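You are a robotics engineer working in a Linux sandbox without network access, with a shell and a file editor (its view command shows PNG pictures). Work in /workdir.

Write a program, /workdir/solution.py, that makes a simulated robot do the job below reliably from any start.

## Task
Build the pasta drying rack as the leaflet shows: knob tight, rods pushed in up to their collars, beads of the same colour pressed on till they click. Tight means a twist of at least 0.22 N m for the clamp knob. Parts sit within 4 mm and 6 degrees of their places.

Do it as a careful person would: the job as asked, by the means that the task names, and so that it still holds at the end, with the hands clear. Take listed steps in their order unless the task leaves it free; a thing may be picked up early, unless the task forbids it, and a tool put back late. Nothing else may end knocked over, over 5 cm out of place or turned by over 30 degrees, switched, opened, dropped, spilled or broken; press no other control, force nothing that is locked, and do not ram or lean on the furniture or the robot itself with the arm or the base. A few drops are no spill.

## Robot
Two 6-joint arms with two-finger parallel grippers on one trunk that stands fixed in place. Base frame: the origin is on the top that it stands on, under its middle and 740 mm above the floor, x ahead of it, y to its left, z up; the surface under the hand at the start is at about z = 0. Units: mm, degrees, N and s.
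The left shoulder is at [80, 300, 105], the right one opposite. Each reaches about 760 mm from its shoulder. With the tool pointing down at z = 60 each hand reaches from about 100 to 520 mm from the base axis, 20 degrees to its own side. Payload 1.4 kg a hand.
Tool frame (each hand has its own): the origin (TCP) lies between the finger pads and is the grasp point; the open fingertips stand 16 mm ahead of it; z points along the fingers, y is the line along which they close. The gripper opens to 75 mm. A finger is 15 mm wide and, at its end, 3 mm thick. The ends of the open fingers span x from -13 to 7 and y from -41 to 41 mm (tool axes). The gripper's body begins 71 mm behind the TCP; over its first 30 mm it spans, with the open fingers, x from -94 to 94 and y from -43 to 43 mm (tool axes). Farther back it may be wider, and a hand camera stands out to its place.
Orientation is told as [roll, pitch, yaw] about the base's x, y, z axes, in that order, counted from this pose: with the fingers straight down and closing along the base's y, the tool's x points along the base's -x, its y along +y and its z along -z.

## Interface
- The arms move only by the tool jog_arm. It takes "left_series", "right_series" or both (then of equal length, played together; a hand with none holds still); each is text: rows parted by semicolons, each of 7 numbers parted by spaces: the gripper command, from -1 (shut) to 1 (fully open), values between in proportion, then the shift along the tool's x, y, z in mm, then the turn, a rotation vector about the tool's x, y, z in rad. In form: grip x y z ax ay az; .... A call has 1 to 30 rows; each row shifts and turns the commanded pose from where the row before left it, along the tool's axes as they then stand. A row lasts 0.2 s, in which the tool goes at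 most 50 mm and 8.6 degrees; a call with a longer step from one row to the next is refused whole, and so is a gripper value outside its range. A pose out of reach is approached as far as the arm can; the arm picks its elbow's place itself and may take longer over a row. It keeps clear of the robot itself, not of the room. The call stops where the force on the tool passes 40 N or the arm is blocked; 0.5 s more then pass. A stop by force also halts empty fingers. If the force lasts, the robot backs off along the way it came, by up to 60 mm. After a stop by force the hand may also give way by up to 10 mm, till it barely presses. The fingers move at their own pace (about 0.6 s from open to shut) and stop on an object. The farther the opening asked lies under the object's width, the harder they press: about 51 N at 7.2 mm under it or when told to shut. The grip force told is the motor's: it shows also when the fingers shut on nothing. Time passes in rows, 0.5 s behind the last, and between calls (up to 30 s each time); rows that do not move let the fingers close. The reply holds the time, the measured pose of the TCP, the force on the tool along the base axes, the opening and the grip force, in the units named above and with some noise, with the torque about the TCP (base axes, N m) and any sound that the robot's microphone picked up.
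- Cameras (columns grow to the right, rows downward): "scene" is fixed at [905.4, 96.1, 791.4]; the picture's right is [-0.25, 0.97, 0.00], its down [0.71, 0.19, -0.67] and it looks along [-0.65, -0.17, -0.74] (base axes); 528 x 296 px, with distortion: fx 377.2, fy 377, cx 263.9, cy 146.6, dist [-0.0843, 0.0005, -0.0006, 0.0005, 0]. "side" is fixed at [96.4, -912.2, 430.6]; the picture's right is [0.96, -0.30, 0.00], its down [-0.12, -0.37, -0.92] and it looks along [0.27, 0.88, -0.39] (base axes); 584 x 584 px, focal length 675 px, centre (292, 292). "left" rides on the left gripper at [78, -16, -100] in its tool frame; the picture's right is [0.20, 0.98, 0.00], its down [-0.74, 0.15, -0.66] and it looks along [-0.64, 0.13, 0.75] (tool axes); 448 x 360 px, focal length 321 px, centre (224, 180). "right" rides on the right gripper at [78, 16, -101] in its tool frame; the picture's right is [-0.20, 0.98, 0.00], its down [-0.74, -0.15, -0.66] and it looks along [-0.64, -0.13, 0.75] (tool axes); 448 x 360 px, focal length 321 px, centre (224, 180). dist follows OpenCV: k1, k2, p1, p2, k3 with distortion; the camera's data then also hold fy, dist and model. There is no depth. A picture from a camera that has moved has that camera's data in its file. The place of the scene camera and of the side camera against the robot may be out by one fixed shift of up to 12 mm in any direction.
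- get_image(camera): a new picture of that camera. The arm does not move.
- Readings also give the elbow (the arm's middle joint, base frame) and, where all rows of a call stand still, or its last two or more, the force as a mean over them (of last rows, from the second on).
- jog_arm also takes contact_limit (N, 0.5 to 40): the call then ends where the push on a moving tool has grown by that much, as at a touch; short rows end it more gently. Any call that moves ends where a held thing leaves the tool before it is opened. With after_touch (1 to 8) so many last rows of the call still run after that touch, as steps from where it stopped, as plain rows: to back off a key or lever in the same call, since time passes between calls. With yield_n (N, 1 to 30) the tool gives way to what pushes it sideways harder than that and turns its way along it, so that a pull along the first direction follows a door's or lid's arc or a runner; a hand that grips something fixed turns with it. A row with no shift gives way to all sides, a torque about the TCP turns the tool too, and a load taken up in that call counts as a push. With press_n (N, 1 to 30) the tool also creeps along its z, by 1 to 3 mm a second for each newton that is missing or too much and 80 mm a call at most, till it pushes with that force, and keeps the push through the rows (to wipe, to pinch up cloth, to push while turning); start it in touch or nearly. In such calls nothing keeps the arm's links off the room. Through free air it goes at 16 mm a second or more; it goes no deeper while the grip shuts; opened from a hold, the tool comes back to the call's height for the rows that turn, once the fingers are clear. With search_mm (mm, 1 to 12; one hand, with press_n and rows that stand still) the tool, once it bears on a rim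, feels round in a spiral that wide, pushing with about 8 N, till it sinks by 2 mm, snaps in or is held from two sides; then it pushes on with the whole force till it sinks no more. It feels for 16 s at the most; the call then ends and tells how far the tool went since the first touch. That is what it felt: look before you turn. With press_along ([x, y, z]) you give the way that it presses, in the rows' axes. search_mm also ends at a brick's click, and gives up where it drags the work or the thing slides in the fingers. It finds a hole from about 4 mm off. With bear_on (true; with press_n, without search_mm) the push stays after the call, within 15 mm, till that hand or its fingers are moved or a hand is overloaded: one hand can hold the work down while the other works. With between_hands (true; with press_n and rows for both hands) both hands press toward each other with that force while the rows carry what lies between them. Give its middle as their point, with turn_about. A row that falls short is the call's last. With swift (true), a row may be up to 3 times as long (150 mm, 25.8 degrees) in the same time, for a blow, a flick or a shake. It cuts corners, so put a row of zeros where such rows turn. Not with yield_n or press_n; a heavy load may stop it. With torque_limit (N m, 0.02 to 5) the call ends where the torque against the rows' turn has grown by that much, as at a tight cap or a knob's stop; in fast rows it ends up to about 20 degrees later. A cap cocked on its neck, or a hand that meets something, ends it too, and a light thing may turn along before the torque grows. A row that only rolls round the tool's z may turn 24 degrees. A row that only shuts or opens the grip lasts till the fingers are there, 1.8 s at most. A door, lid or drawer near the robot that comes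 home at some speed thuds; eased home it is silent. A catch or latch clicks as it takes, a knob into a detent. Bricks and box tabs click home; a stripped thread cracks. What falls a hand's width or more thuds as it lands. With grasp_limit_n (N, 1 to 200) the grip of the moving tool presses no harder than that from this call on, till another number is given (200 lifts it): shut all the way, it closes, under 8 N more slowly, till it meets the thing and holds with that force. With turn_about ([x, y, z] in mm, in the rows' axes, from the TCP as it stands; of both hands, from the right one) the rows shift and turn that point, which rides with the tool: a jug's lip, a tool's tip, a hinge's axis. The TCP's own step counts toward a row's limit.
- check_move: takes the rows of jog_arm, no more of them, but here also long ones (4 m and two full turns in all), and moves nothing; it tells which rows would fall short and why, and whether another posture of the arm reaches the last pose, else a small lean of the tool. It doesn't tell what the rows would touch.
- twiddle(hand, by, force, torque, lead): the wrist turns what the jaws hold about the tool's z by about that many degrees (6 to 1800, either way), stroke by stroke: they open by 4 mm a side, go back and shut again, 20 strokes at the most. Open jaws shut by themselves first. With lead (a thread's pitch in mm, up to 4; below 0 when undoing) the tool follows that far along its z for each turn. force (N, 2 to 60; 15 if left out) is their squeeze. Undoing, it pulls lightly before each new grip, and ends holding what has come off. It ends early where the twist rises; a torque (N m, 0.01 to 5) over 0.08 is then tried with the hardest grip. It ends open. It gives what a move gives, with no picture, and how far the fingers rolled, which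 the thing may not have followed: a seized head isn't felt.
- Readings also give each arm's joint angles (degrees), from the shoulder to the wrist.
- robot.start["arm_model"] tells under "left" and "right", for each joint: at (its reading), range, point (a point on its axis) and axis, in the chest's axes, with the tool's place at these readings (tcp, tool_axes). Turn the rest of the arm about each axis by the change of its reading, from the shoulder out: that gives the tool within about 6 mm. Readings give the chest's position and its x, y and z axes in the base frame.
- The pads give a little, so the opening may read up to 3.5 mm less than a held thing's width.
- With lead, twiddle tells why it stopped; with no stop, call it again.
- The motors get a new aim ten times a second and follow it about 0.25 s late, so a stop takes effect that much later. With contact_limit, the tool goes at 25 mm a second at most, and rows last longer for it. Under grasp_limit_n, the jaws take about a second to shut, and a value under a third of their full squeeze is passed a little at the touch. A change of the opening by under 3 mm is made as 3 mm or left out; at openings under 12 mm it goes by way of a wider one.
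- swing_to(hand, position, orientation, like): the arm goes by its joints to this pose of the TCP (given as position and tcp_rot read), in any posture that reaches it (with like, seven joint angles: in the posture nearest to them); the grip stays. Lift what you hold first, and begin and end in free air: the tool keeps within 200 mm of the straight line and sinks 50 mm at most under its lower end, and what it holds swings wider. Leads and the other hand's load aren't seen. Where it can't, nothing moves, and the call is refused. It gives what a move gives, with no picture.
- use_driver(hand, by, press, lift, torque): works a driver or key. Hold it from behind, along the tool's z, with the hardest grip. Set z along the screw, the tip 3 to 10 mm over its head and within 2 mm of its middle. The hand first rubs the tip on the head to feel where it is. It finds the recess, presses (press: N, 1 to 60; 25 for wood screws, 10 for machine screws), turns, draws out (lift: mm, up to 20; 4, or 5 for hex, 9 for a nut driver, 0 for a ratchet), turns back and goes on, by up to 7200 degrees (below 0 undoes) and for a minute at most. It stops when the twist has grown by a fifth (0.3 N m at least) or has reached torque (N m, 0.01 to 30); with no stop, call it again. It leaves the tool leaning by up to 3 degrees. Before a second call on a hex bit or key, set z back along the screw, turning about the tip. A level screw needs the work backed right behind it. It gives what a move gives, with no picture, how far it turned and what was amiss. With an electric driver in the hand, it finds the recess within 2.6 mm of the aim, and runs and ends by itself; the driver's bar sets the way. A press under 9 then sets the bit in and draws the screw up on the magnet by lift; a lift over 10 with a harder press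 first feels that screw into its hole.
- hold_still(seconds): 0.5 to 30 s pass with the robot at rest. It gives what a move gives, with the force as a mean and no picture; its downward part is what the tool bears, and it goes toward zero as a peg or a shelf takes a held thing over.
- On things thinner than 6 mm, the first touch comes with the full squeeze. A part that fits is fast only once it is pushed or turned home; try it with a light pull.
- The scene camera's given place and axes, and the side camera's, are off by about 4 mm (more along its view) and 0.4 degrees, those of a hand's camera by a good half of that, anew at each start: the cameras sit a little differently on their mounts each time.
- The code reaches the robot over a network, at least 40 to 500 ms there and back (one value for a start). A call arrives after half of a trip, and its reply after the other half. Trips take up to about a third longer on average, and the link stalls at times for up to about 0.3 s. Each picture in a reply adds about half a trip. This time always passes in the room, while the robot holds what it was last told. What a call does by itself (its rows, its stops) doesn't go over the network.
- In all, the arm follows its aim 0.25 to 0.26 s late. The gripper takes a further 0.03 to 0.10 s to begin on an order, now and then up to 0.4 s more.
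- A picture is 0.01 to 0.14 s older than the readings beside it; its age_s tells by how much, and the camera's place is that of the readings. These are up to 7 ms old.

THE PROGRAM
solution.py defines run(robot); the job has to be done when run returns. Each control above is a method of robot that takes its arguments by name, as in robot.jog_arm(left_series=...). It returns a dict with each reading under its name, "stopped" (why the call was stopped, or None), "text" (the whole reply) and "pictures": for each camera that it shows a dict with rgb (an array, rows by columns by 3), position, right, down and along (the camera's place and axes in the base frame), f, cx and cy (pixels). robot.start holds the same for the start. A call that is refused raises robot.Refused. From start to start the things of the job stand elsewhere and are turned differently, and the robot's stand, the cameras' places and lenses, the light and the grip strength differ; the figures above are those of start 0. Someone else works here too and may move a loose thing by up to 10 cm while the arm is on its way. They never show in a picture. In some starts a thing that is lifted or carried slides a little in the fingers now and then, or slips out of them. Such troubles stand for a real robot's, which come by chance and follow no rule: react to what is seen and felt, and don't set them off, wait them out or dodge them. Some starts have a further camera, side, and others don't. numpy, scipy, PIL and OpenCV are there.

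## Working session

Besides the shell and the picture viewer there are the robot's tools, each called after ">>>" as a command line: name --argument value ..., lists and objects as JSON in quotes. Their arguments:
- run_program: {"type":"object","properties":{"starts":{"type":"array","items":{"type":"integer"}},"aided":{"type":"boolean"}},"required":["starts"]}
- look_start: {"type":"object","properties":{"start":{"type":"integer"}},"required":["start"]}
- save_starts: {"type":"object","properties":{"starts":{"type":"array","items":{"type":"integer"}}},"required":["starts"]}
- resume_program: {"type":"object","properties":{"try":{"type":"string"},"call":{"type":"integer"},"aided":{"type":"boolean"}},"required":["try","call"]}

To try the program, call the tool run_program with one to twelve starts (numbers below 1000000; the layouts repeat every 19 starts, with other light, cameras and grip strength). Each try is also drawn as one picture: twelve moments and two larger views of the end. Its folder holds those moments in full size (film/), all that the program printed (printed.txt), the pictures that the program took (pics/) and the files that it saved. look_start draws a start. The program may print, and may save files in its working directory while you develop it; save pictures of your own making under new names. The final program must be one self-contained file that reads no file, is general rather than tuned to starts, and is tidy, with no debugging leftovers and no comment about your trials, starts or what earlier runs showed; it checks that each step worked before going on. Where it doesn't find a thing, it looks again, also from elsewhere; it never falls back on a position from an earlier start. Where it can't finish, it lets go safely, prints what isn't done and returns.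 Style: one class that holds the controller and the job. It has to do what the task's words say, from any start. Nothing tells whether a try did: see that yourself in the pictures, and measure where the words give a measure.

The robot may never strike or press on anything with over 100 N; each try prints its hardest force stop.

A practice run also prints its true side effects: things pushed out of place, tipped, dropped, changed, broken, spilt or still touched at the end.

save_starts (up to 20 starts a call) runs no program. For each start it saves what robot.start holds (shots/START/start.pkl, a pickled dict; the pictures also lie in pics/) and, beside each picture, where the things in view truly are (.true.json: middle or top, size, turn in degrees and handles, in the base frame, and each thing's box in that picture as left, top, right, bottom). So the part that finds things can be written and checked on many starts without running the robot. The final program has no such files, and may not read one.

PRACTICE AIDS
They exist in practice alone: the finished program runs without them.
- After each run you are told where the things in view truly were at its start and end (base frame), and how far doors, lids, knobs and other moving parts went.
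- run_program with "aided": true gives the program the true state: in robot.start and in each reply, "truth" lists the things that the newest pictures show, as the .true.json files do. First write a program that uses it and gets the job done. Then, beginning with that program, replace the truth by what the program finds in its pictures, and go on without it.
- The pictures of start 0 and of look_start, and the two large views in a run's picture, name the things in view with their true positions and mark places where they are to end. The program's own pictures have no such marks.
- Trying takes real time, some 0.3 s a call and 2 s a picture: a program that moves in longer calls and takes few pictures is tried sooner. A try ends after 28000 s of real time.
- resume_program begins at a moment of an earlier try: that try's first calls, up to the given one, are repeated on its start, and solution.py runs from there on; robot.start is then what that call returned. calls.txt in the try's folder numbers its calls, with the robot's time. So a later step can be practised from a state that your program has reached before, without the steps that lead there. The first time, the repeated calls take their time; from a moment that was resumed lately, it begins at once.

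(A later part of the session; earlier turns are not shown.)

```bash
cd /workdir && cat src/c_parts.py src/d_arm.py
```

```text
# ---------------------------------------------------------------- the parts (sizes in mm)

HANDS = ("left", "right")
HOLES = {"red": -88.0, "yellow": -42.0, "green": 42.0, "blue": 88.0}
BASE_TOP, TRAY_TOP, HOLDER_TOP = 30.0, 16.0, 8.0
TRAY_POCKET = (80.0, 85.0, 4.0)
POST_FOOT, POST_SHOULDER, POST_NECK, POST_TOP = 22.0, 130.5, 155.3, 181.0
BEAM_HALF = np.array([108.0, 15.0, 13.0])
DISC_TOP, KNOB_TOP = 12.0, 30.0
ROD_TIP, COLLAR_FACE = 120.0, -15.0
ARM_GUARD = 12.0


def base_shape():
    shape = new_shape("wood")
    add_box(shape, "wood", (-95, -75, 3), (95, 75, BASE_TOP))
    add_outline(shape, "wood", rectangle(14.2, 9.2, BASE_TOP), Z, inside=False)
    return shape


def tray_shape():
    shape = new_shape("tray")
    add_box(shape, "tray", (-120, -120, 0), (120, 120, TRAY_TOP))
    return shape


def holder_shape():
    shape = new_shape("tray")
    add_box(shape, "tray", (-100, -140, 0), (100, 140, HOLDER_TOP))
    for y in (-75, 75):
        add_box(shape, "tray", (-95, y - 4.8, HOLDER_TOP), (95, y + 4.8, 24), bottom=False)
    return shape


def leaflet_shape():
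    """The leaning sheet and its stand; the origin is the middle of the sheet's foot."""
    shape = new_shape("paper")
    sheet = np.array([(0, -210, 2), (0, 210, 2), (111, 210, 265), (111, -210, 265)], float)
    add_solid(shape, np.vstack([sheet, grid(193, [-210, 210], 0)]), 10)
    add_outline(shape, "paper", sheet, unit((-265, 0, 111)))
    return shape


def post_shape():
    shape = new_shape("brown")
    add_box(shape, "brown", (-13.4, -9, 0), (13.4, 9, POST_FOOT))
    add_box(shape, "brown", (-17.55, -13.05, POST_FOOT), (17.55, 13.05, POST_SHOULDER), 1.7)
    add_box(shape, "brown", (-12.7, -8.1, POST_SHOULDER), (12.7, 8.1, POST_NECK), 1, bottom=False)
    add_lathe(shape, "any", Z, [(POST_NECK, 3.5), (POST_TOP - 0.7, 3.5), (POST_TOP, 2.9)], [2])
    return shape


def beam_shape():
    """x runs from the red hole to the blue one; the rings are on the -y side."""
    shape = new_shape("wood")
    side, top = BEAM_HALF[1:]
    add_box(shape, "wood", -BEAM_HALF, BEAM_HALF, 1)
    add_outline(shape, "wood", rectangle(13.2, 8.2, top), Z, inside=False)
    for colour, x in HOLES.items():
        add_outline(shape, colour, [(x - 11, -12, top), (x + 11, -12, top), (x, 12, top)], Z)
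        add_circle(shape, colour, np.array([x, -side, 0]), -Y, 11)
        add_circle(shape, "any", np.array([x, -side, 0]), -Y, 5.2)
        add_circle(shape, "wood", np.array([x, side, 0]), Y, 5.2, inside=False)
    return shape


def disc_shape():
    shape = new_shape("brown")
    add_lathe(shape, "brown", Z, [(0, 18.2), (DISC_TOP, 18.2)], [0, 1])
    add_circle(shape, "brown", DISC_TOP * Z, Z, 4.3, inside=False)
    return shape


def knob_shape():
    shape = new_shape("dark", leeway=0.9)
    add_lathe(shape, "dark", Z, [(0, 9.7), (16, 9.7)], [0])
    add_lathe(shape, "dark", Z, [(16, 14.9), (17.5, 16.2), (KNOB_TOP - 2, 16.2), (KNOB_TOP, 14.2)], soft=range(4))
    return shape


def rod_shape(colour):
    """y runs from the head to the tip."""
    shape = new_shape("wood")
    add_lathe(shape, "wood", Y, [(107.9, 3.7), (ROD_TIP - 1, 3.7), (ROD_TIP, 2.9)], [2])
    add_lathe(shape, "wood", Y, [(COLLAR_FACE, 5), (107.9, 5)], [1])
    add_lathe(shape, "wood", Y, [(-97.7, 5), (-23, 5)])
    add_lathe(shape, colour, Y, [(-23, 9.2), (COLLAR_FACE, 9.2)], [0, 1])
    add_lathe(shape, colour, Y, [(-118.7, 6.3), (-113.1, 10.65), (-103.5, 10.65), (-97.7, 6)], soft=range(4))
    return shape


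def bead_shape(colour):
    shape = new_shape(colour, bored=True)
    add_lathe(shape, colour, Y, [(-10.6, 8.2), (-7.3, 10.65), (6.2, 10.65), (10.5, 7.3)], [0], [1, 2, 3])
    add_circle(shape, colour, -10.6 * Y, -Y, 4.1, inside=False)
    return shape


@lru_cache(maxsize=None)
def hand_shape(gap, camera=True):
    """The gripper in its tool frame."""
    shape = new_shape(guard=ARM_GUARD)
    levels = [(16, -5, 6.4, 2.6), (13, -10, 6.5, 3), (-13, -28, 7.4, 6.8), (-30, -40, 8, 13.2), (-48, -76, 9, 20),
              (-49, -94, 11, 22), (-62, -94, 11, 22)]
    for side in (1, -1):
        for part in (levels[:3], levels[2:4], levels[3:5], levels[5:]):
            add_solid(shape, np.vstack([grid([x0, x1], [side * gap / 2, side * (gap / 2 + thick)], z)
                                        for z, x0, x1, thick in part]))
    add_solid(shape, grid([-90, 8], [-45, 45], [-85, -56]), 8)
    add_solid(shape, np.vstack([(-44, 0, z) + 33 * ring(Z, 8) for z in (-85, -190)]), 10)
    if camera:
        add_solid(shape, grid([62, 96], [-33, 33], [-118, -84]), 8)
        add_solid(shape, np.vstack([grid(62, [-22, 22], [-118, -100]), grid(-14, [-10, 10], [-150, -130])]), 10)
    return shape


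def finger_outline():
    """The open fingers as their own camera sees them."""
    shape = new_shape()
    for side in (1, -1):
        points = np.array([(6.3, 40.1, 15.1), (7.3, 44.3, -13.1), (8.3, 54.5, -40), (-10.5, 37.9, 12),
                           (-39.8, 37.9, -30), (6.3, 37.9, 15.1)]) * (1, side, 1)
        for a, b, inward in ((0, 1, -side * Y), (1, 2, -side * Y), (3, 4, side * Y), (5, 0, -Z)):
            add_edge(shape, "any", points[a], points[b], X, X, inward)
    return shape


def tube_shape(a, b, radius, guard=0.0):
    shape = new_shape(guard=guard)
    ball = np.vstack([ring(Z, 8), np.eye(3), -np.eye(3), unit(grid(*[[-1, 1]] * 3))]) * radius
    add_solid(shape, np.vstack([a + ball, b + ball]), 15)
    return shape


POINT = tube_shape(np.zeros(3), np.zeros(3), 1)
PLAY = doubt(0.4, (0.2, 0.2, 1))


def new_rest(height, turns=(0,), twins=(), tilt=(0, 0, 0), give=(0.3, 0.1), level=None):
    """A way in which a thing may lie: its origin at a height over the ground, tilted by so many degrees.

    A search tries the turns and then the twins, which hardly change the outline. give tells by how many mm and
    degrees it may lie askew, and level the only ground on which it can lie so."""
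    return SimpleNamespace(T=pose(height * Z, rot(np.radians(tilt))), turns=turns, twins=twins, give=give, level=level)


def propped_rests(shape, tilts):
    """Ways in which a long part may lie with one end propped up on something."""
    return [new_rest(-(shape.cloud @ rot(np.radians(tilt))[2]).min(), range(0, 360, 6), (), tilt, (4, 4))
            for tilt in tilts]


RESTS = {
    "tray": [new_rest(0, range(-45, 45, 8), level=0)],
    "holder": [new_rest(0, range(-40, 41, 5), level=0)],
    "leaflet": [new_rest(0, range(-30, 31, 5), level=0)],
    "base": [new_rest(0, range(-90, 90, 10), level=0)],
    "post": [new_rest(-12, (0, 45, 90, 135), (45, 90, 135), level=TRAY_TOP),
             new_rest(0, (0, 45, 90, 135), (45, 90, 135)),
             new_rest(12.7, range(0, 360, 6), [180], 90 * X, (2, 2)),
             new_rest(17.3, range(0, 360, 6), [180], 90 * Y, (2, 2)),
             *propped_rests(post_shape(), [tilt * axis for tilt in (73, 82, 99, 109) for axis in (X, Y)])],
    "beam": [new_rest(13, range(0, 360, 6), [180]), new_rest(18, range(0, 360, 6), [180], give=(4, 4)),
             *(new_rest(15, range(0, 360, 6), [180], roll * X, (3, 3)) for roll in (90, -90)),
             *propped_rests(beam_shape(), [tilt * Y for tilt in (-10, 10)])],
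    "disc": [new_rest(0), new_rest(13, range(0, 360, 30), (), 45 * X, (3, 10))],
    "knob": [new_rest(0), new_rest(17, range(0, 360, 30), range(30, 360, 30), 93 * Y, (0.5, 3)),
             new_rest(KNOB_TOP, tilt=180 * X), new_rest(9.2, range(0, 360, 30), range(30, 360, 30), 68 * Y, (1, 4))],
    "rod": [new_rest(21, range(0, 360, 4), level=HOLDER_TOP), new_rest(8.6, range(0, 360, 4), (), -1.3 * X, (3, 2))],
    "bead": [new_rest(10, twins=range(30, 360, 30)), new_rest(10.8, tilt=90 * X), new_rest(10.5, tilt=-90 * X)],
}


def rests_of(name):
    return RESTS[name.split()[-1]]


def grips(point, yaws, leans, ahead=0.0):
    """Poses of the tool that have a point of the part so far ahead of the TCP."""
    return [pose(point, heading(yaw, lean)) @ pose(-ahead * Z) for yaw in yaws for lean in leans]


def new_kind(hands, widths, opening, axes, sames, grasps, holds=(), lays=(0,), tilts=(0,), edge=None, play=PLAY):
    """How a kind of part is handled.

    widths: its size between the jaws along each of its axes; opening: how much wider the jaws open for it;
    axes: those that the jaws square; sames: the turns about the first axis that leave it looking the same;
    grasps: the tool's poses on it for fitting it, best first; holds: further ones, for laying it down anew;
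    lays: the numbers of the rests in which it may be laid down; tilts: how far askew it may then be let go,
    about the jaws' line or else about an edge of its own; play: how loosely it sits once it is fitted."""
    return SimpleNamespace(hands=hands, widths=np.array(widths), opening=opening, axes=axes, grasps=grasps, lays=lays,
                           holds=[*holds, *grasps], tilts=tilts, edge=edge, play=play,
                           sames=[pose(R=spin(axes[0], turn)) for turn in sames])


def kind_of(name):
    return KINDS[name.split()[-1]]


def width_in(name, grasp):
    return np.linalg.norm(kind_of(name).widths * grasp[:3, 1])


def new_seat(parent, place, way, tip, depth, over, stays, probes, force, watch=None, wiggle=0.0):
    """Where a part sits on its parent and the way by which it goes there.

    Its tip meets the parent a depth before the seat. It is clear of the parent farther off than over, and it stays
    by itself nearer than stays. It goes in by stages, as deep as the probes tell, and home with a force.
    watch: the points of the parent to keep in sight meanwhile, and the camera's distance, direction and lean.
    wiggle: by how many degrees a part that has to be square is turned to and fro where it catches."""
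    return SimpleNamespace(parent=parent, local=pose(place), way=way, tip=np.array(tip), depth=depth, over=over,
                           stays=stays, probes=probes, force=force, watch=watch, wiggle=wiggle)


APPROACH, LIFT, HOVER = 50.0, 30.0, 14.0
KNOB_TRAVEL, KNOB_PITCH = 7.0, 1.25
UPSIDE_DOWN = RESTS["knob"][2].T
KINDS = {
    "post": new_kind(HANDS, (34.6, 25.5, 0), 28, (Z, X), (0, 180),
                     grips((0, 0, 116), (0, 90), (25, 32, 40, 18)) + grips((0, 0, 105), (0, 90), (65, 78), 9),
                     lays=(2, 3), play=doubt((0.3, 0.3, 0.2), (0.1, 0.1, 0.5))),
    "beam": new_kind(HANDS, (0, 30, 26), 20, (X, Z), (0,), grips((0, 0, 7), [0], (32, 38, 43, 25)),
                     grips((0, 0, 7), (0, 180), (0, 15)) + [pose(R=spin(X, roll)) @ hold for roll in (90, -90)
                                                            for hold in grips(4 * Z, (0, 180), (0, 18, 35), 16)],
                     tilts=(0, 40, -40), edge=X),
    "disc": new_kind(HANDS, (37, 37, 12), 19, (Z,), range(0, 360, 15), grips((-8, 0, 18.8), [0], (30, 38)),
                     grips((0, 0, 6), [0], (0, 15, 50, 65, 80), 13), tilts=(0, 20, 35)),
    "knob": new_kind(HANDS, (32, 32, 30), 22, (Z,), range(0, 360, 15),
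                     grips((-4, 0, 25), [0], (35, 42, 28)) + grips((0, 0, 22.5), [0], (50, 58), 5),
                     [inv(UPSIDE_DOWN) @ hold for hold in grips((0, 0, 7), [0], (45, 38), 14)]
                     + grips((0, 0, 23), [0], (0, 15, 70, 90, 110, -70, -90, -110), 8),
                     lays=(0, 1), tilts=(0, -20, 20)),
    "rod": new_kind(("right",), (10, 0, 10), 30, (Y,), range(0, 360, 10),
                    grips((0, -48, 1), [90], (30, 20, 10, 40, 25, 15, 0)) + grips((0, -46, 0), [90], (30, 20, 10), 11),
                    [hold for y in (-46, 10) for hold in grips((0, y, 0), (90, -90), (0, 20), 11)],
                    lays=(1,), play=doubt((0.3, 1.5, 0.3), 1)),
    "bead": new_kind(("left",), (20.5, 21, 20.5), 20, (Y,), range(0, 360, 10),
                     grips((0, 0.5, 0), [-90], (30, 20, 10), 12.5),
                     grips((0, 0, 0), (90, -90), (0, 20, -15, -25, 45, 60), 12.5), tilts=(0, 20)),
}
STEADYING = [grasp for y in (-80, -66) for grasp in grips((0, y, 1), [90], (30, 20, 40, 10))]
COLOURS = ("blue", "green", "yellow", "red")
SEATS = {
    "post": new_seat("base", (0, 0, 8), -Z, (0, 0, 0), 22, 22, 15, (8, 22), 4, (grid(0, 0, (30, 55)), 230, 70, 15), 3),
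    "beam": new_seat("post", (0, 0, 143), -Z, (0, 0, -13), 25, 51, 40, (8, 25), 5,
                     (grid(0, 0, (150, 175)), 230, 70, 35), 4),
    "disc": new_seat("post", (0, 0, 156), -Z, (0, 0, 0), 25, 25, 19, (8, 25), 4, (grid(0, 0, (165, 190)), 230, 70, 35)),
    "knob": new_seat("post", (0, 0, 168), -Z, (0, 0, 0), 13, 13, 9, (8,), 4, (grid(0, 0, (175, 195)), 230, 70, 35)),
    **{colour + " rod": new_seat("beam", (x, 0, 0), Y, (0, ROD_TIP, 0), 135, 135, 100, (12, 26, 48, 75, 105, 135), 1,
                                 (grid(x, (-55, -90), 0), 290, 40, 32)) for colour, x in HOLES.items()},
    **{colour + " bead": new_seat(colour + " rod", (0, 119, 0), -Y, (0, -11, 0), 12, 25, -9, (10,), 26)
       for colour in HOLES},
}


# ---------------------------------------------------------------- the arms

OTHER = {"left": "right", "right": "left"}
FULL_GAP, EMPTY_GAP = 75.0, 3.0
SELF_GUARDS = (26.0, 18.5)  # room between a gripper and its own arm: ample, and the least that the robot allows
STIFFNESS = np.radians([80, 80, 80, 10, 10, 10])  # N m for each degree by which a joint trails its command
FRICTION = 0.2  # degrees by which a moving joint trails its command
LINK_MASSES = (1.4, 1.0, 0.45, 0.4, 0.7)
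# Joint errors in degrees, by rows: fixed offset, sag for each N m, backlash, and what is new after each move.
JOINT_ERRORS = np.array([[0, -0.2, 0, 0, 0, 0], [0, 0.05, 0.12, 0.1, 0.1, 0],
                         [-0.12, -0.03, -0.02, -0.02, -0.03, -0.02], [0, 0, 0, 0, 0, 0]])
JOINT_DOUBTS = np.array([[0.8, 0.6, 1.3, 3, 3, 2.5], [0.01, 0.08, 0.15, 0.25, 0.4, 0.01], [0.05] * 6,
                         [0.05, 0.05, 0.06, 0.1, 0.1, 0.1]])


def new_arm(model, chest):
    joints = [i for i, (low, high) in enumerate(model["range"]) if high > low]
    points = np.array(model["point"])[joints] + chest
    tool = pose(np.add(model["tcp"], chest), Rotation.from_matrix(np.array(model["tool_axes"]).T).as_matrix())
    foot = points[0] * (1, 1, 0)
    return SimpleNamespace(
        joints=joints, zero=np.array(model["at"])[joints], limits=np.array(model["range"])[joints].T, points=points,
        axes=unit(np.array(model["axis"])[joints]), tool=tool, foot=foot,
        links=[tube_shape(a, b, radius, ARM_GUARD)
               for a, b, radius in [(foot + 20 * Z, foot + 90 * Z, 48), *zip(points[1:], points[2:], (36, 40, 42))]],
        errors=JOINT_ERRORS.copy(), shift=np.zeros(3), play=np.zeros(6), q=np.array(model["at"])[joints],
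        slack=np.zeros(6), sag=np.zeros(6), push=np.zeros(6), grip=1.0, held=None, width=0.0)


def chain(arm, q):
    """The tool's pose, a point and the axis of each joint, and how each link has moved from the model."""
    T, links = np.eye(4), []
    for point, turn in zip(arm.points, arm.axes * np.radians(q - arm.zero)[:, None]):
        R = rot(turn)
        T = T @ pose(point - R @ point, R)
        links.append(T)
    links = np.array(links)
    points = np.einsum("kij,kj->ki", links[:, :3, :3], arm.points) + links[:, :3, 3]
    return T @ arm.tool, points, np.einsum("kij,kj->ki", links[:, :3, :3], arm.axes), links


def error_factors(arm, q):
    """What the rows of the joint errors are multiplied by in this posture."""
    T, points, axes, _ = chain(arm, q)
    centres = np.vstack([(points[1:3] + points[2:4]) / 2, points[4:], points[5] + 50 * T[:3, 2]])
    weights = np.triu(np.ones((6, 5)), -1) * LINK_MASSES * 9.81e-3
    levers = weights @ centres - weights.sum(1, keepdims=True) * points
    return np.array([np.ones(6), (np.cross(levers, -Z) * axes).sum(1), arm.play, np.ones(6)])


def joint_errors(arm, q):
    return (arm.errors * error_factors(arm, q)).sum(0)


def bearing(arm, point):
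    """The compass direction of a point as seen from the arm's foot."""
    return np.degrees(np.arctan2(point[1] - arm.foot[1], point[0] - arm.foot[0]))


def heading_of(T):
    return yaw_of(T @ pose(R=TOOL_DOWN))


def strain(arm, T):
    """A quick rating of a tool pose: low with level jaws and fingers that point down and away from the arm's foot."""
    if T[2, 2] > 0.3 or abs(T[2, 1]) > 0.8:
        return np.inf
    return 12 * abs(T[2, 1]) + abs(wrap(heading_of(T) - bearing(arm, T[:3, 3]))) / 30


def solve_joints(arm, T, q=None):
    """The joint angles that put the model's tool at T, found from q on; None where there are none."""
    if q is None:
        turn = bearing(arm, apply(T, apply(inv(arm.tool), arm.points[5])))
        roll = wrap(heading_of(T) - turn)
        q = np.array([turn * arm.axes[0, 2], 10, 90, 55, 90, np.clip(roll, -110, 110) * arm.axes[5, 2]])
    for _ in range(30):
        now, points, axes, _ = chain(arm, q)
        miss = np.r_[T[:3, 3] - now[:3, 3], 200 * rotvec(T[:3, :3] @ now[:3, :3].T)]
        if miss @ miss < 1e-3:
            return q
        slopes = np.c_[np.cross(axes, now[:3, 3] - points), 200 * axes]
        step = np.degrees(np.linalg.solve(slopes @ slopes.T + 25 * np.eye(6), slopes @ miss))
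        q = q + step * min(1, 25 / np.abs(step).max())
    return None


def joint_room(arm, q):
    """How many degrees the nearest joint is from its stop."""
    return -np.inf if q is None else min((q - arm.limits[0]).min(), (arm.limits[1] - q).min())


def flex(arm, q, force, twist=(0, 0, 0), point=(0, 0, 0)):
    """By how many degrees the command must lead the joints for the tool to exert a force (N) and a twist (N m)."""
    T, points, axes, _ = chain(arm, q)
    return ((np.cross(apply(T, point) - points, force) / 1000 + twist) * axes).sum(1) / STIFFNESS


def tool_reading(reply, hand):
    turn = Rotation.from_euler("xyz", reply[hand + "_tcp_rot"], degrees=True).as_matrix()
    return pose(reply[hand + "_position"], turn @ TOOL_DOWN)


def paced(poses, pace):
    """Poses along the given ones, at most pace mm apart (a degree counts as 6 mm), starting and ending gently."""
    steps = [offset(a, b) for a, b in zip(poses, poses[1:])]
    marks = np.r_[0, np.cumsum([max(*size_of(step) * (1, 6), 1e-6) for step in steps])]
    count = 1
    while True:
        lengths = np.minimum(np.minimum(np.arange(count) + 1, count - np.arange(count)) / 3, 1)
        if lengths.sum() * pace >= marks[-1]:
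            break
        count += 1
    places = np.interp(np.cumsum(lengths) / lengths.sum() * marks[-1], marks, np.arange(len(poses)))
    starts = np.minimum(places.astype(int), len(steps) - 1)
    return [blend(poses[i], poses[i + 1], place - i) for i, place in zip(starts, places)]
```

```bash
cd /workdir && cat src/f_move.py src/g_find.py
```

```text
    # ------------------------------------------------------------ planning

    def aim(self, hand, T, near=None):
        """The joint readings at which the tool truly is at T, or None where that is out of reach."""
        arm = self.arms[hand]
        q = solve_joints(arm, shifted(T, -arm.shift), near)
        q = None if q is None else q - joint_errors(arm, q)
        return q if joint_room(arm, q) > 1.5 and q[2] > 12 else None

    def bodies(self, hand, q, gap=None):
        """The arm's foot and links and its gripper in a posture."""
        arm = self.arms[hand]
        T, _, _, links = chain(arm, q + joint_errors(arm, q))
        gripper = hand_shape(round(arm.gap if gap is None else gap))
        return [(shape, shifted(place, arm.shift)) for shape, place in (*zip(arm.links, links), (gripper, T))]

    def carried(self, name, hand):
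        parent = self.things[name].parent
        return parent == hand or parent in self.things and self.carried(parent, hand)

    def obstacles(self, hand, but=()):
        """All that an arm must keep clear of, but for the named things; of an arm that is named the foot stays."""
        bodies = self.solids([*but, *(name for name in self.things if self.carried(name, hand))])
        return bodies + self.bodies(OTHER[hand], self.arms[OTHER[hand]].q)[:1 if OTHER[hand] in but else None]

    def load(self, hand, T):
        """What the hand holds, with the tool at T."""
        held = self.arms[hand].held
        return [(self.things[held].shape, T @ self.things[held].local)] if held else []

    def clearance(self, hand, q, obstacles, limit, gap=None, load=True):
        """The least distance, up to the limit, of the arm and its load from the obstacles, the table and itself."""
        bodies = self.bodies(hand, q, gap)
        moving = bodies[-1:] + (self.load(hand, bodies[-1][1]) if load else [])
        T, _, _, links = chain(self.arms[hand], q)
        for own in zip(self.arms[hand].links[:2], links):
            limit = gap_between((bodies[-1][0], T), own, limit + self.guard) - self.guard
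        for body in moving:
            limit = min(limit, apply(body[1], body[0].cloud)[:, 2].min())
        for body, own in product(moving[1:], bodies[:2]):
            limit = gap_between(body, own, limit)
        for body, obstacle in product(moving + bodies[1:-1], obstacles):
            guard = min(body[0].guard, obstacle[0].guard)
            limit = gap_between(body, obstacle, limit + guard) - guard
        return limit

    def trouble(self, hand, poses, obstacles, gap):
        """How awkward it is to take the tool through the poses: 0 with room all round, infinite if it can't be."""
        arm, postures = self.arms[hand], [None]
        for T in poses:
            postures.append(self.aim(hand, T, postures[-1]))
            if postures[-1] is None:
                return np.inf
        room = min(joint_room(arm, q) for q in postures[1:])
        clear = min(self.clearance(hand, q, obstacles, 8, gap, False) for q in postures[1:])
        return np.inf if clear < 0.5 else max(12 - room, 0) ** 2 / 10 + (8 - clear) ** 2 / 5

    def route(self, hand, goal, margin):
        """Postures by which the arm gets to the goal posture clear of everything, or None."""
        arm, obstacles = self.arms[hand], self.obstacles(hand)
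        ends = [self.clearance(hand, q, obstacles, margin) - 1.5 for q in (arm.q, goal)]
        if ends[1] < -5:
            return None
        nodes = [arm.q, goal, (arm.q + goal) / 2]
        nodes += [q - (0, lift, 0, 0, 0, 0) for q in nodes for lift in (7, 15, 28)]
        nodes += [nodes[self.random.integers(len(nodes))] + self.random.normal(size=6) * (22, 14, 14, 18, 12, 30)
                  - (0, 12, 0, 0, 0, 0) for _ in range(70)]
        nodes = nodes[:2] + [q for q in nodes[2:] if joint_room(arm, q) > 4 and 20 < q[2] < 150 and q[1] > -60]
        scale = np.array([6, 6, 5, 3, 2.5, 2])
        cost = np.linalg.norm((np.array(nodes)[:, None] - nodes) * scale, axis=2) + 40
        free, tried = set(), set()
        while len(tried) < 150:
            lengths, before = dijkstra(cost, indices=0, return_predecessors=True)
            if not np.isfinite(lengths[1]):
                break
            way = [1]
            while way[0]:
                way.insert(0, before[way[0]])
            for a, b in zip(way, way[1:]):
                if (a, b) not in free:
                    tried.add((a, b))
                    if b > 1 and self.clearance(hand, nodes[b], obstacles, margin) < margin:
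                        cost[b] = cost[:, b] = np.inf
                        break
                    steps = np.linspace(nodes[a], nodes[b], int(cost[a, b] / 16) + 2)[1:-1]
                    needs = [min(margin, *(ends[i] + 0.12 * np.linalg.norm((q - nodes[i]) * scale) for i in (0, 1)))
                             for q in steps]
                    if any(self.clearance(hand, steps[i], obstacles, margin) < needs[i]
                           for i in self.random.permutation(len(steps))):
                        cost[a, b] = cost[b, a] = np.inf
                        break
                    free.add((a, b))
            else:
                return [nodes[i] for i in way]
        return None

    # ------------------------------------------------------------ moving

    def series(self, hand, poses):
        """The rows that lead a hand's command from the first of the poses through the others."""
        rows = [(self.arms[hand].grip, *offset(a, b)) for a, b in zip(poses, poses[1:])]
        return ";".join(" ".join(f"{value:.5f}" for value in row) for row in rows)

    def drive(self, ways, **options):
        """Leads each hand's command through its poses in the same time; the reply tells whether all were played."""
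        count, before = max(map(len, ways.values())), {hand: (self.arms[hand].q, self.aimed(hand)) for hand in ways}
        ways = {hand: [self.arms[hand].command, *(poses[i * len(poses) // count] for i in range(count))]
                for hand, poses in ways.items()}
        for first in range(0, count, 30):
            parts = {hand: poses[first:first + 31] for hand, poses in ways.items()}
            series = {hand + "_series": self.series(hand, poses) for hand, poses in parts.items()}
            reply = self.read(self.robot.jog_arm(**series, **options))
            short = re.search(r"out of reach.*?row (\d+)", reply["text"])
            reply["done"] = not (reply["stopped"] or short)
            for hand, poses in parts.items():
                self.arms[hand].command = blend(*poses[int(short[1]) - 1:][:2], 0.5) if short else poses[-1]
            if not reply["done"]:
                break
        for hand, (q, aimed) in before.items():
            arm = self.arms[hand]
            if reply["done"]:
                arm.slack = np.where(np.abs(arm.q - q) > 0.08, FRICTION * np.sign(arm.q - q),
                                     np.clip(arm.slack + self.aimed(hand) - aimed, -FRICTION, FRICTION))
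            else:
                self.take_stock(hand, reply["stopped"])
        for name, hand in self.holdings().items():
            if self.arms[hand].gap < self.arms[hand].width - 4:
                self.lose_hold(hand, name)
        return reply

    def take_stock(self, hand, stopped):
        """After a call that ended early. A stop sets the command to the tool's pose, and a free tool hangs under it."""
        arm = self.arms[hand]
        arm.push = arm.slack = np.zeros(6)
        if stopped:
            arm.command = arm.reading
        elif np.linalg.norm(arm.force) < FREE_FORCE:
            arm.command = chain(arm, arm.q + arm.sag)[0]
        else:
            arm.push = self.aimed(hand) - arm.q - arm.sag

    def lose_hold(self, hand, name):
        """A part has slipped. It stays in its hole if it was far enough in, or the jaws may have caught it again
        where it is thinner; else it has to be searched for."""
        seat, arm = SEATS[name], self.arms[hand]
        arm.held = None
        self.pause(hand, 3)
        if name in self.fitted or self.near_seat(name, seat.stays, 4):
            self.leave_in(name, 0 if seat.way[2] else self.short_of_seat(name))
        elif arm.gap > EMPTY_GAP and self.find_in_hand(hand, name):
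            need(False, f"the {name} slid in the fingers")
        else:
            self.attach(name, None)
            self.things[name].lost = True
            self.set_gap(hand, arm.width)
        need(False, f"the {name} slipped out of the fingers")

    def aimed(self, hand):
        """The joint angles that the arm is told to take."""
        arm = self.arms[hand]
        q = solve_joints(arm, arm.command, arm.q)
        return arm.q if q is None else q

    def pause(self, hand, rows=1):
        return self.drive({hand: [self.arms[hand].command] * rows})

    def weigh(self, hand, share=0.6):
        """Notes how the joints sag under their command; for a tool that hangs free.

        A lead far beyond any sag means that the robot has not taken over all of the rows."""
        arm = self.arms[hand]
        lead = self.aimed(hand) - arm.q - arm.slack - arm.push
        if np.abs(lead).max() > 3.5 and np.linalg.norm(arm.force) < FREE_FORCE:
            arm.command = chain(arm, arm.q + arm.sag + arm.slack + arm.push)[0]
        else:
            arm.sag = arm.sag + share * (np.clip(lead, -1.2, 1.2) - arm.sag)

    def swing(self, hand, postures):
        """Goes through postures, straight in the joints."""
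        arm = self.arms[hand]
        steps = np.vstack([np.linspace(a, b, 12)[:-1] for a, b in zip(postures, postures[1:])] + postures[-1:])
        arm.push = np.zeros(6)
        reply = self.drive({hand: paced([arm.command] + [chain(arm, q)[0] for q in steps[1:]], 30 if arm.held else 45)})
        last = postures[-1] - postures[-2]
        arm.play = np.where(np.abs(last) > 1, np.sign(last), arm.play)
        arm.slack = FRICTION * arm.play
        self.refresh(hand)
        self.weigh(hand)
        return reply["done"]

    def travel(self, hand, T, margin=14.0):
        """Takes the tool to T on a free way."""
        goal = self.aim(hand, T)
        way = None if goal is None else self.route(hand, goal, margin) or self.route(hand, goal, margin / 2)
        return way is not None and self.swing(hand, way)

    def commands(self, hand, poses, pace, force=(0, 0, 0), twist=(0, 0, 0), point=(0, 0, 0)):
        """The commands that take the tool straight through the poses in spite of the joints' friction and sag,
        and have it end pushing with a force and a twist at a point of the tool."""
        arm = self.arms[hand]
        postures = [arm.q]
        for T in paced([arm.true, *poses], pace):
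            q = solve_joints(arm, shifted(T, -arm.shift), postures[-1])
            postures.append(postures[-1] if q is None else q - joint_errors(arm, q))
        slack, push, commands = arm.slack, flex(arm, postures[-1], force, twist, point), [arm.command]
        for before, q, share in zip(postures, postures[1:], np.linspace(0, 1, len(postures))[1:]):
            slack = np.clip(slack + 4 * (q - before), -FRICTION, FRICTION)
            lead = arm.sag + slack + arm.push + share * (push - arm.push)
            command = chain(arm, np.clip(q + lead, arm.limits[0] + 0.3, arm.limits[1] - 0.3))[0]
            count = int(size_of(offset(commands[-1], command))[1] / max(pace / 5, 2)) + 1
            commands += [blend(commands[-1], command, part) for part in np.linspace(0, 1, count + 1)[1:]]
        arm.push = push
        return commands[1:]

    def move(self, hand, T, pace=15.0, force=(0, 0, 0), twist=(0, 0, 0), point=(0, 0, 0), **options):
        """Takes the tool straight to T."""
        return self.drive({hand: self.commands(hand, [T], pace, force, twist, point)}, **options)

    def settle(self, hand, goal, point=(0, 0, 0), within=1.0, tries=3, free=(0, 0, 0)):
        """Works a free tool on until a point of it is where it would be at the goal.

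        A miss along the direction free counts for less."""
        for _ in range(tries):
            self.weigh(hand)
            miss = apply(self.place(hand), point) - apply(goal, point)
            if (np.linalg.norm(miss - 0.7 * (miss @ free) * np.asarray(free)) < within
                    and size_of(offset(self.place(hand), goal))[1] < 1.2 * within):
                return True
            if not self.move(hand, goal, 8)["done"]:
                break
        return False

    def set_gap(self, hand, gap):
        self.arms[hand].grip = float(np.clip(2 * gap / FULL_GAP - 1, -1, 1))
        self.pause(hand)

    def go_see(self, hand, points, distance, toward=None, lean=10.0, row=115, extra=()):
        """Takes the camera to where it has the points in sight, as near as may be to the wished direction.

        The arm also keeps clear of the extra bodies."""
        arm, points = self.arms[hand], np.atleast_2d(points)
        middle, mount = points.mean(0), self.things[hand + " camera"].local
        toward = self.swerve + (bearing(arm, middle) if toward is None else toward)
        sight = unit((0, (row - 180) / 321, 1))
        obstacles, failures = self.obstacles(hand), 0
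        blockers = [(*body, 0) for body in obstacles if gap_between(body, (POINT, pose(middle)), 12) >= 12]
        choices = sorted(product((0, 12, -12, 25, -25, 45, -45, 70, -70), (0, 10, -10, 20, 32), (1, 1.15, 0.87, 1.35)),
                         key=lambda c: abs(c[0]) + 1.3 * abs(c[1]) + 90 * abs(c[2] - 1))
        for turn, more, scale in choices:
            R = heading(toward + turn, lean + more)
            T = pose(middle - R @ apply(mount, scale * distance * sight), R)
            q = self.aim(hand, T)
            if (q is not None and q[1] > -50 and self.clearance(hand, q, [*obstacles, *extra], 18) >= 18
                    and hidden((T @ mount)[:3, 3], points, blockers).mean() < 0.3):
                if self.travel(hand, T):
                    return True
                failures += 1
                if failures > 3:
                    break
        return False

    def go_home(self, hand, margin, turn=-10):
        goal = self.lookout(hand, turn)
        if np.abs(goal - self.arms[hand].q).max() < 5:
            return True
        way = self.route(hand, goal, margin)
        return way is not None and self.swing(hand, way)

    def park(self, hand, turn=-10):
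        """Takes a hand up and back; the other one makes way for it if need be."""
        for margin in (14, 7, 3):
            if self.go_home(hand, margin, turn):
                return
            if self.go_home(OTHER[hand], margin) and self.go_home(hand, margin, turn):
                return
        need(False, f"the {hand} hand found no way back")

    def make_room(self, hand, goal=None):
        """Parks the other hand, unless it holds something; it turns away where this one's goal is on its side."""
        other = self.arms[OTHER[hand]]
        if not other.held:
            self.park(OTHER[hand], -95 if goal is not None and goal[1, 3] / other.foot[1] > 0.5 else -10)

    # ------------------------------------------------------------ finding the things

    def lookout(self, hand, turn):
        """A posture high up and near the arm's foot, turned toward the other arm."""
        arm = self.arms[hand]
        turn *= -np.sign(arm.foot[1])
        return solve_joints(arm, pose(arm.foot + spin(Z, turn) @ (190, 0, 205), heading(turn, 11)))

    def scene_shot(self):
        """A picture of the fixed camera, and the bodies of the arms in it."""
        return (self.robot.get_image(camera="scene")["pictures"]["scene"],
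                [body for hand, arm in self.arms.items() for body in self.bodies(hand, arm.q)])

    def overview(self, shots):
        view = new_view(patched(shots))
        view.camera, view.hand, view.bodies = "scene camera", None, []
        return view

    def look_round(self):
        """Lifts the hands and turns them over the table. Gives the fixed camera's view and each hand's views."""
        shots, views = [self.scene_shot()], {hand: [] for hand in HANDS}
        for hand, arm in self.arms.items():
            if arm.reading[2, 3] < 190:
                self.move(hand, pose((*arm.reading[:2, 3], 230), heading(0, 28)), 30)
            self.swing(hand, [arm.q, self.lookout(hand, -25)])
        for hand, arm in self.arms.items():
            for turn in (58, 30, 0):
                self.swing(hand, [arm.q, self.lookout(hand, turn - abs(self.swerve) / 3)])
                views[hand].append(self.picture(hand))
                if turn == 58:
                    shots.append(self.scene_shot())
        return self.overview(shots), views

    def survey(self):
        """Finds the trays, the leaflet and the parts, and learns the arms' errors on the way.

        Till the post is found, the hands keep clear of the tray's pocket for it."""
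        overview, views = self.look_round()
        self.take_bearings(overview, views)
        self.locate("tray")
        self.put("post", "tray", pose(TRAY_POCKET), doubt(0, 0))
        self.things["post"].lost = True
        self.locate("holder")
        self.locate("base")
        rods = self.views_of("right", self.place("holder"), ((None, 5, 0, 0), (50, 15, 0, 0), (-35, 15, 0, 0)))
        parts = self.views_of("left", self.place("tray"), ((None, 5, -30, 0), (-50, 15, 0, -40), (20, 15, 40, 0)))
        self.find_parts(rods, parts, [overview, *views["left"]])

    def views_of(self, hand, T, ways):
        views = []
        for toward, lean, x, y in ways:
            if self.go_see(hand, apply(T, (x, y, 20)), 285, toward, lean, 140):
                views.append(self.picture(hand))
        return views

    def take_bearings(self, overview, views):
        for name in ("base", "tray", "holder"):
            self.find([overview], name, *REGIONS[name])
        for hand in HANDS:
            names = [name for name in ("base", "tray") if self.known(name)]
            need(names, "neither the base nor the tray shows in the overview")
            for view in views[hand]:
                self.track(self.recall(view), hand + " fingers")
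            tilt = pose(R=search_tilt(views[hand], [self.body(name) for name in names]))
            guesses = [{name: inv(view.T @ tilt) @ self.place(name) for name in names} for view in views[hand]]
            for view, guess in zip(views[hand], guesses):
                for name in names:
                    self.track(self.recall(view), name, view.T @ guess[name], 0.6)
        both = views["left"] + views["right"]
        for name, region in REGIONS.items():
            if not self.known(name):
                self.find(both, name, *region)

    def find_parts(self, rods, parts, afar):
        holder = self.place("holder")
        in_holder = new_rest(RESTS["rod"][0].T[2, 3], yaw_of(holder) + np.array([-3, 0, 3]))
        for colour in HOLES:
            self.find(rods, colour + " rod", holder[:3, 3], 100, [HOLDER_TOP], [in_holder])
        self.confirm(rods, "holder")
        for name in ("beam", *(colour + " bead" for colour in HOLES), "disc", "knob"):
            self.find(parts, name, self.place("tray")[:3, 3], 140, [TRAY_TOP])
        self.confirm(parts, "tray")
        if not self.find([*parts, *afar[1:]], "post", self.place("post")[:3, 3], 6, [TRAY_TOP]):
            self.find([*parts, *afar], "post", self.place("tray")[:3, 3], 130, [TRAY_TOP])

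    def confirm(self, views, name):
        """Improves a stand's estimate by near views, and searches them anew if most of them disagree with it."""
        seen = [self.track(self.recall(view), name) for view in views]
        if seen.count(False) > seen.count(True):
            self.find(views, name, self.place(name)[:3, 3], 50)

    def search_at(self, views, name, spot, reach):
        """Searches views for a thing that lies near a spot in any way."""
        levels = {level for step in grid(*[(-reach, 0, reach)] * 2, 0) for level in self.ground(spot + step, name)}
        rests = rests_of(name)
        if name == "base" and self.things[name].local is not None:
            rests = [new_rest(0, yaw_of(self.place(name)) + np.arange(-80, 90, 10), level=0)]
        return self.find(views, name, spot, reach, sorted(levels | {0}), rests)

    def look_for(self, name, spot):
        """Searches round a spot of the table, with the nearest free hand that can see it."""
        def effort(hand):
            return bool(self.arms[hand].held), np.linalg.norm(self.arms[hand].foot - spot)

        for hand in sorted(HANDS, key=effort):
            self.make_room(hand)
            if self.go_see(hand, spot + 20 * Z, 320, None, 5, 130):
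                views = [self.behold(hand)]
                found = self.search_at(views, name, spot, 150)
                return found and (name not in SEATS or self.look_closer(hand, views, name))
        return False

    def locate(self, name):
        """Searches for a thing whose place isn't known: where it was last, and from there on over the whole table."""
        if self.known(name):
            return
        start = name if self.things[name].local is not None else "tray" if self.known("tray") else "right"
        last = self.place(start)[:3, 3] * (1, 1, 0)
        if name == "base" and self.fitted:
            for hand in set(HANDS) - set(self.holdings().values()):
                self.park(hand)
            if self.search_at([self.overview([self.scene_shot()])], name, last, 130):
                return
        spots = [last, *nearest_first(grid(range(150, 620, 150), range(-450, 451, 150), 0), last)]
        need(any(self.look_for(name, spot) for spot in spots), f"the {name} is nowhere to be seen")

    def find_in_hand(self, hand, name):
        """Searches for a part that has slid down and swung between the jaws. Tells whether it shows there."""
        view, pads, shape = self.picture(hand), self.place(hand) @ pose(10 * Z), self.things[name].shape
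        blockers, across, fits = self.blockers(view, name), pads[:3, 1], []
        down = across[2] * across - Z
        for drop, aside, swing in product(range(0, 64, 7), range(-21, 22, 7), range(-80, 81, 10)):
            T = shifted(self.place(name), drop * down + aside * np.cross(across, down))
            T = turned(T, spin(across, swing), pads[:3, 3])
            if gap_between((POINT, pads), (shape, T), 8) < 8:
                axes = adjoint(inv(T) @ pads)
                fits.append(fit_edges(view, shape, T, T, axes @ doubt((5, 1.5, 5), (3, 5, 3)) @ axes.T, blockers, 9))
        fit = max(filter(None, fits), key=lambda fit: fit.match * fit.count ** 0.3, default=None)
        if fit is None or fit.match < 0.55:
            return False
        self.put(name, None, fit.T, doubt(0, 0))
        self.take_in_hand(hand, name)
        return True

    def look_closer(self, hand, views, name):
        """Makes sure of a part that has just been found, and of how it lies, from another side."""
        thing, first = self.things[name], self.place(name)
        middle = apply(first, thing.shape.centre)
        if self.go_see(hand, middle, 190 + thing.shape.radius, bearing(self.arms[hand], middle) + 35, 15, 125):
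            thing.lost = True
            return self.search_at([*views, self.behold(hand)], name, first[:3, 3], 30)
        return True
```

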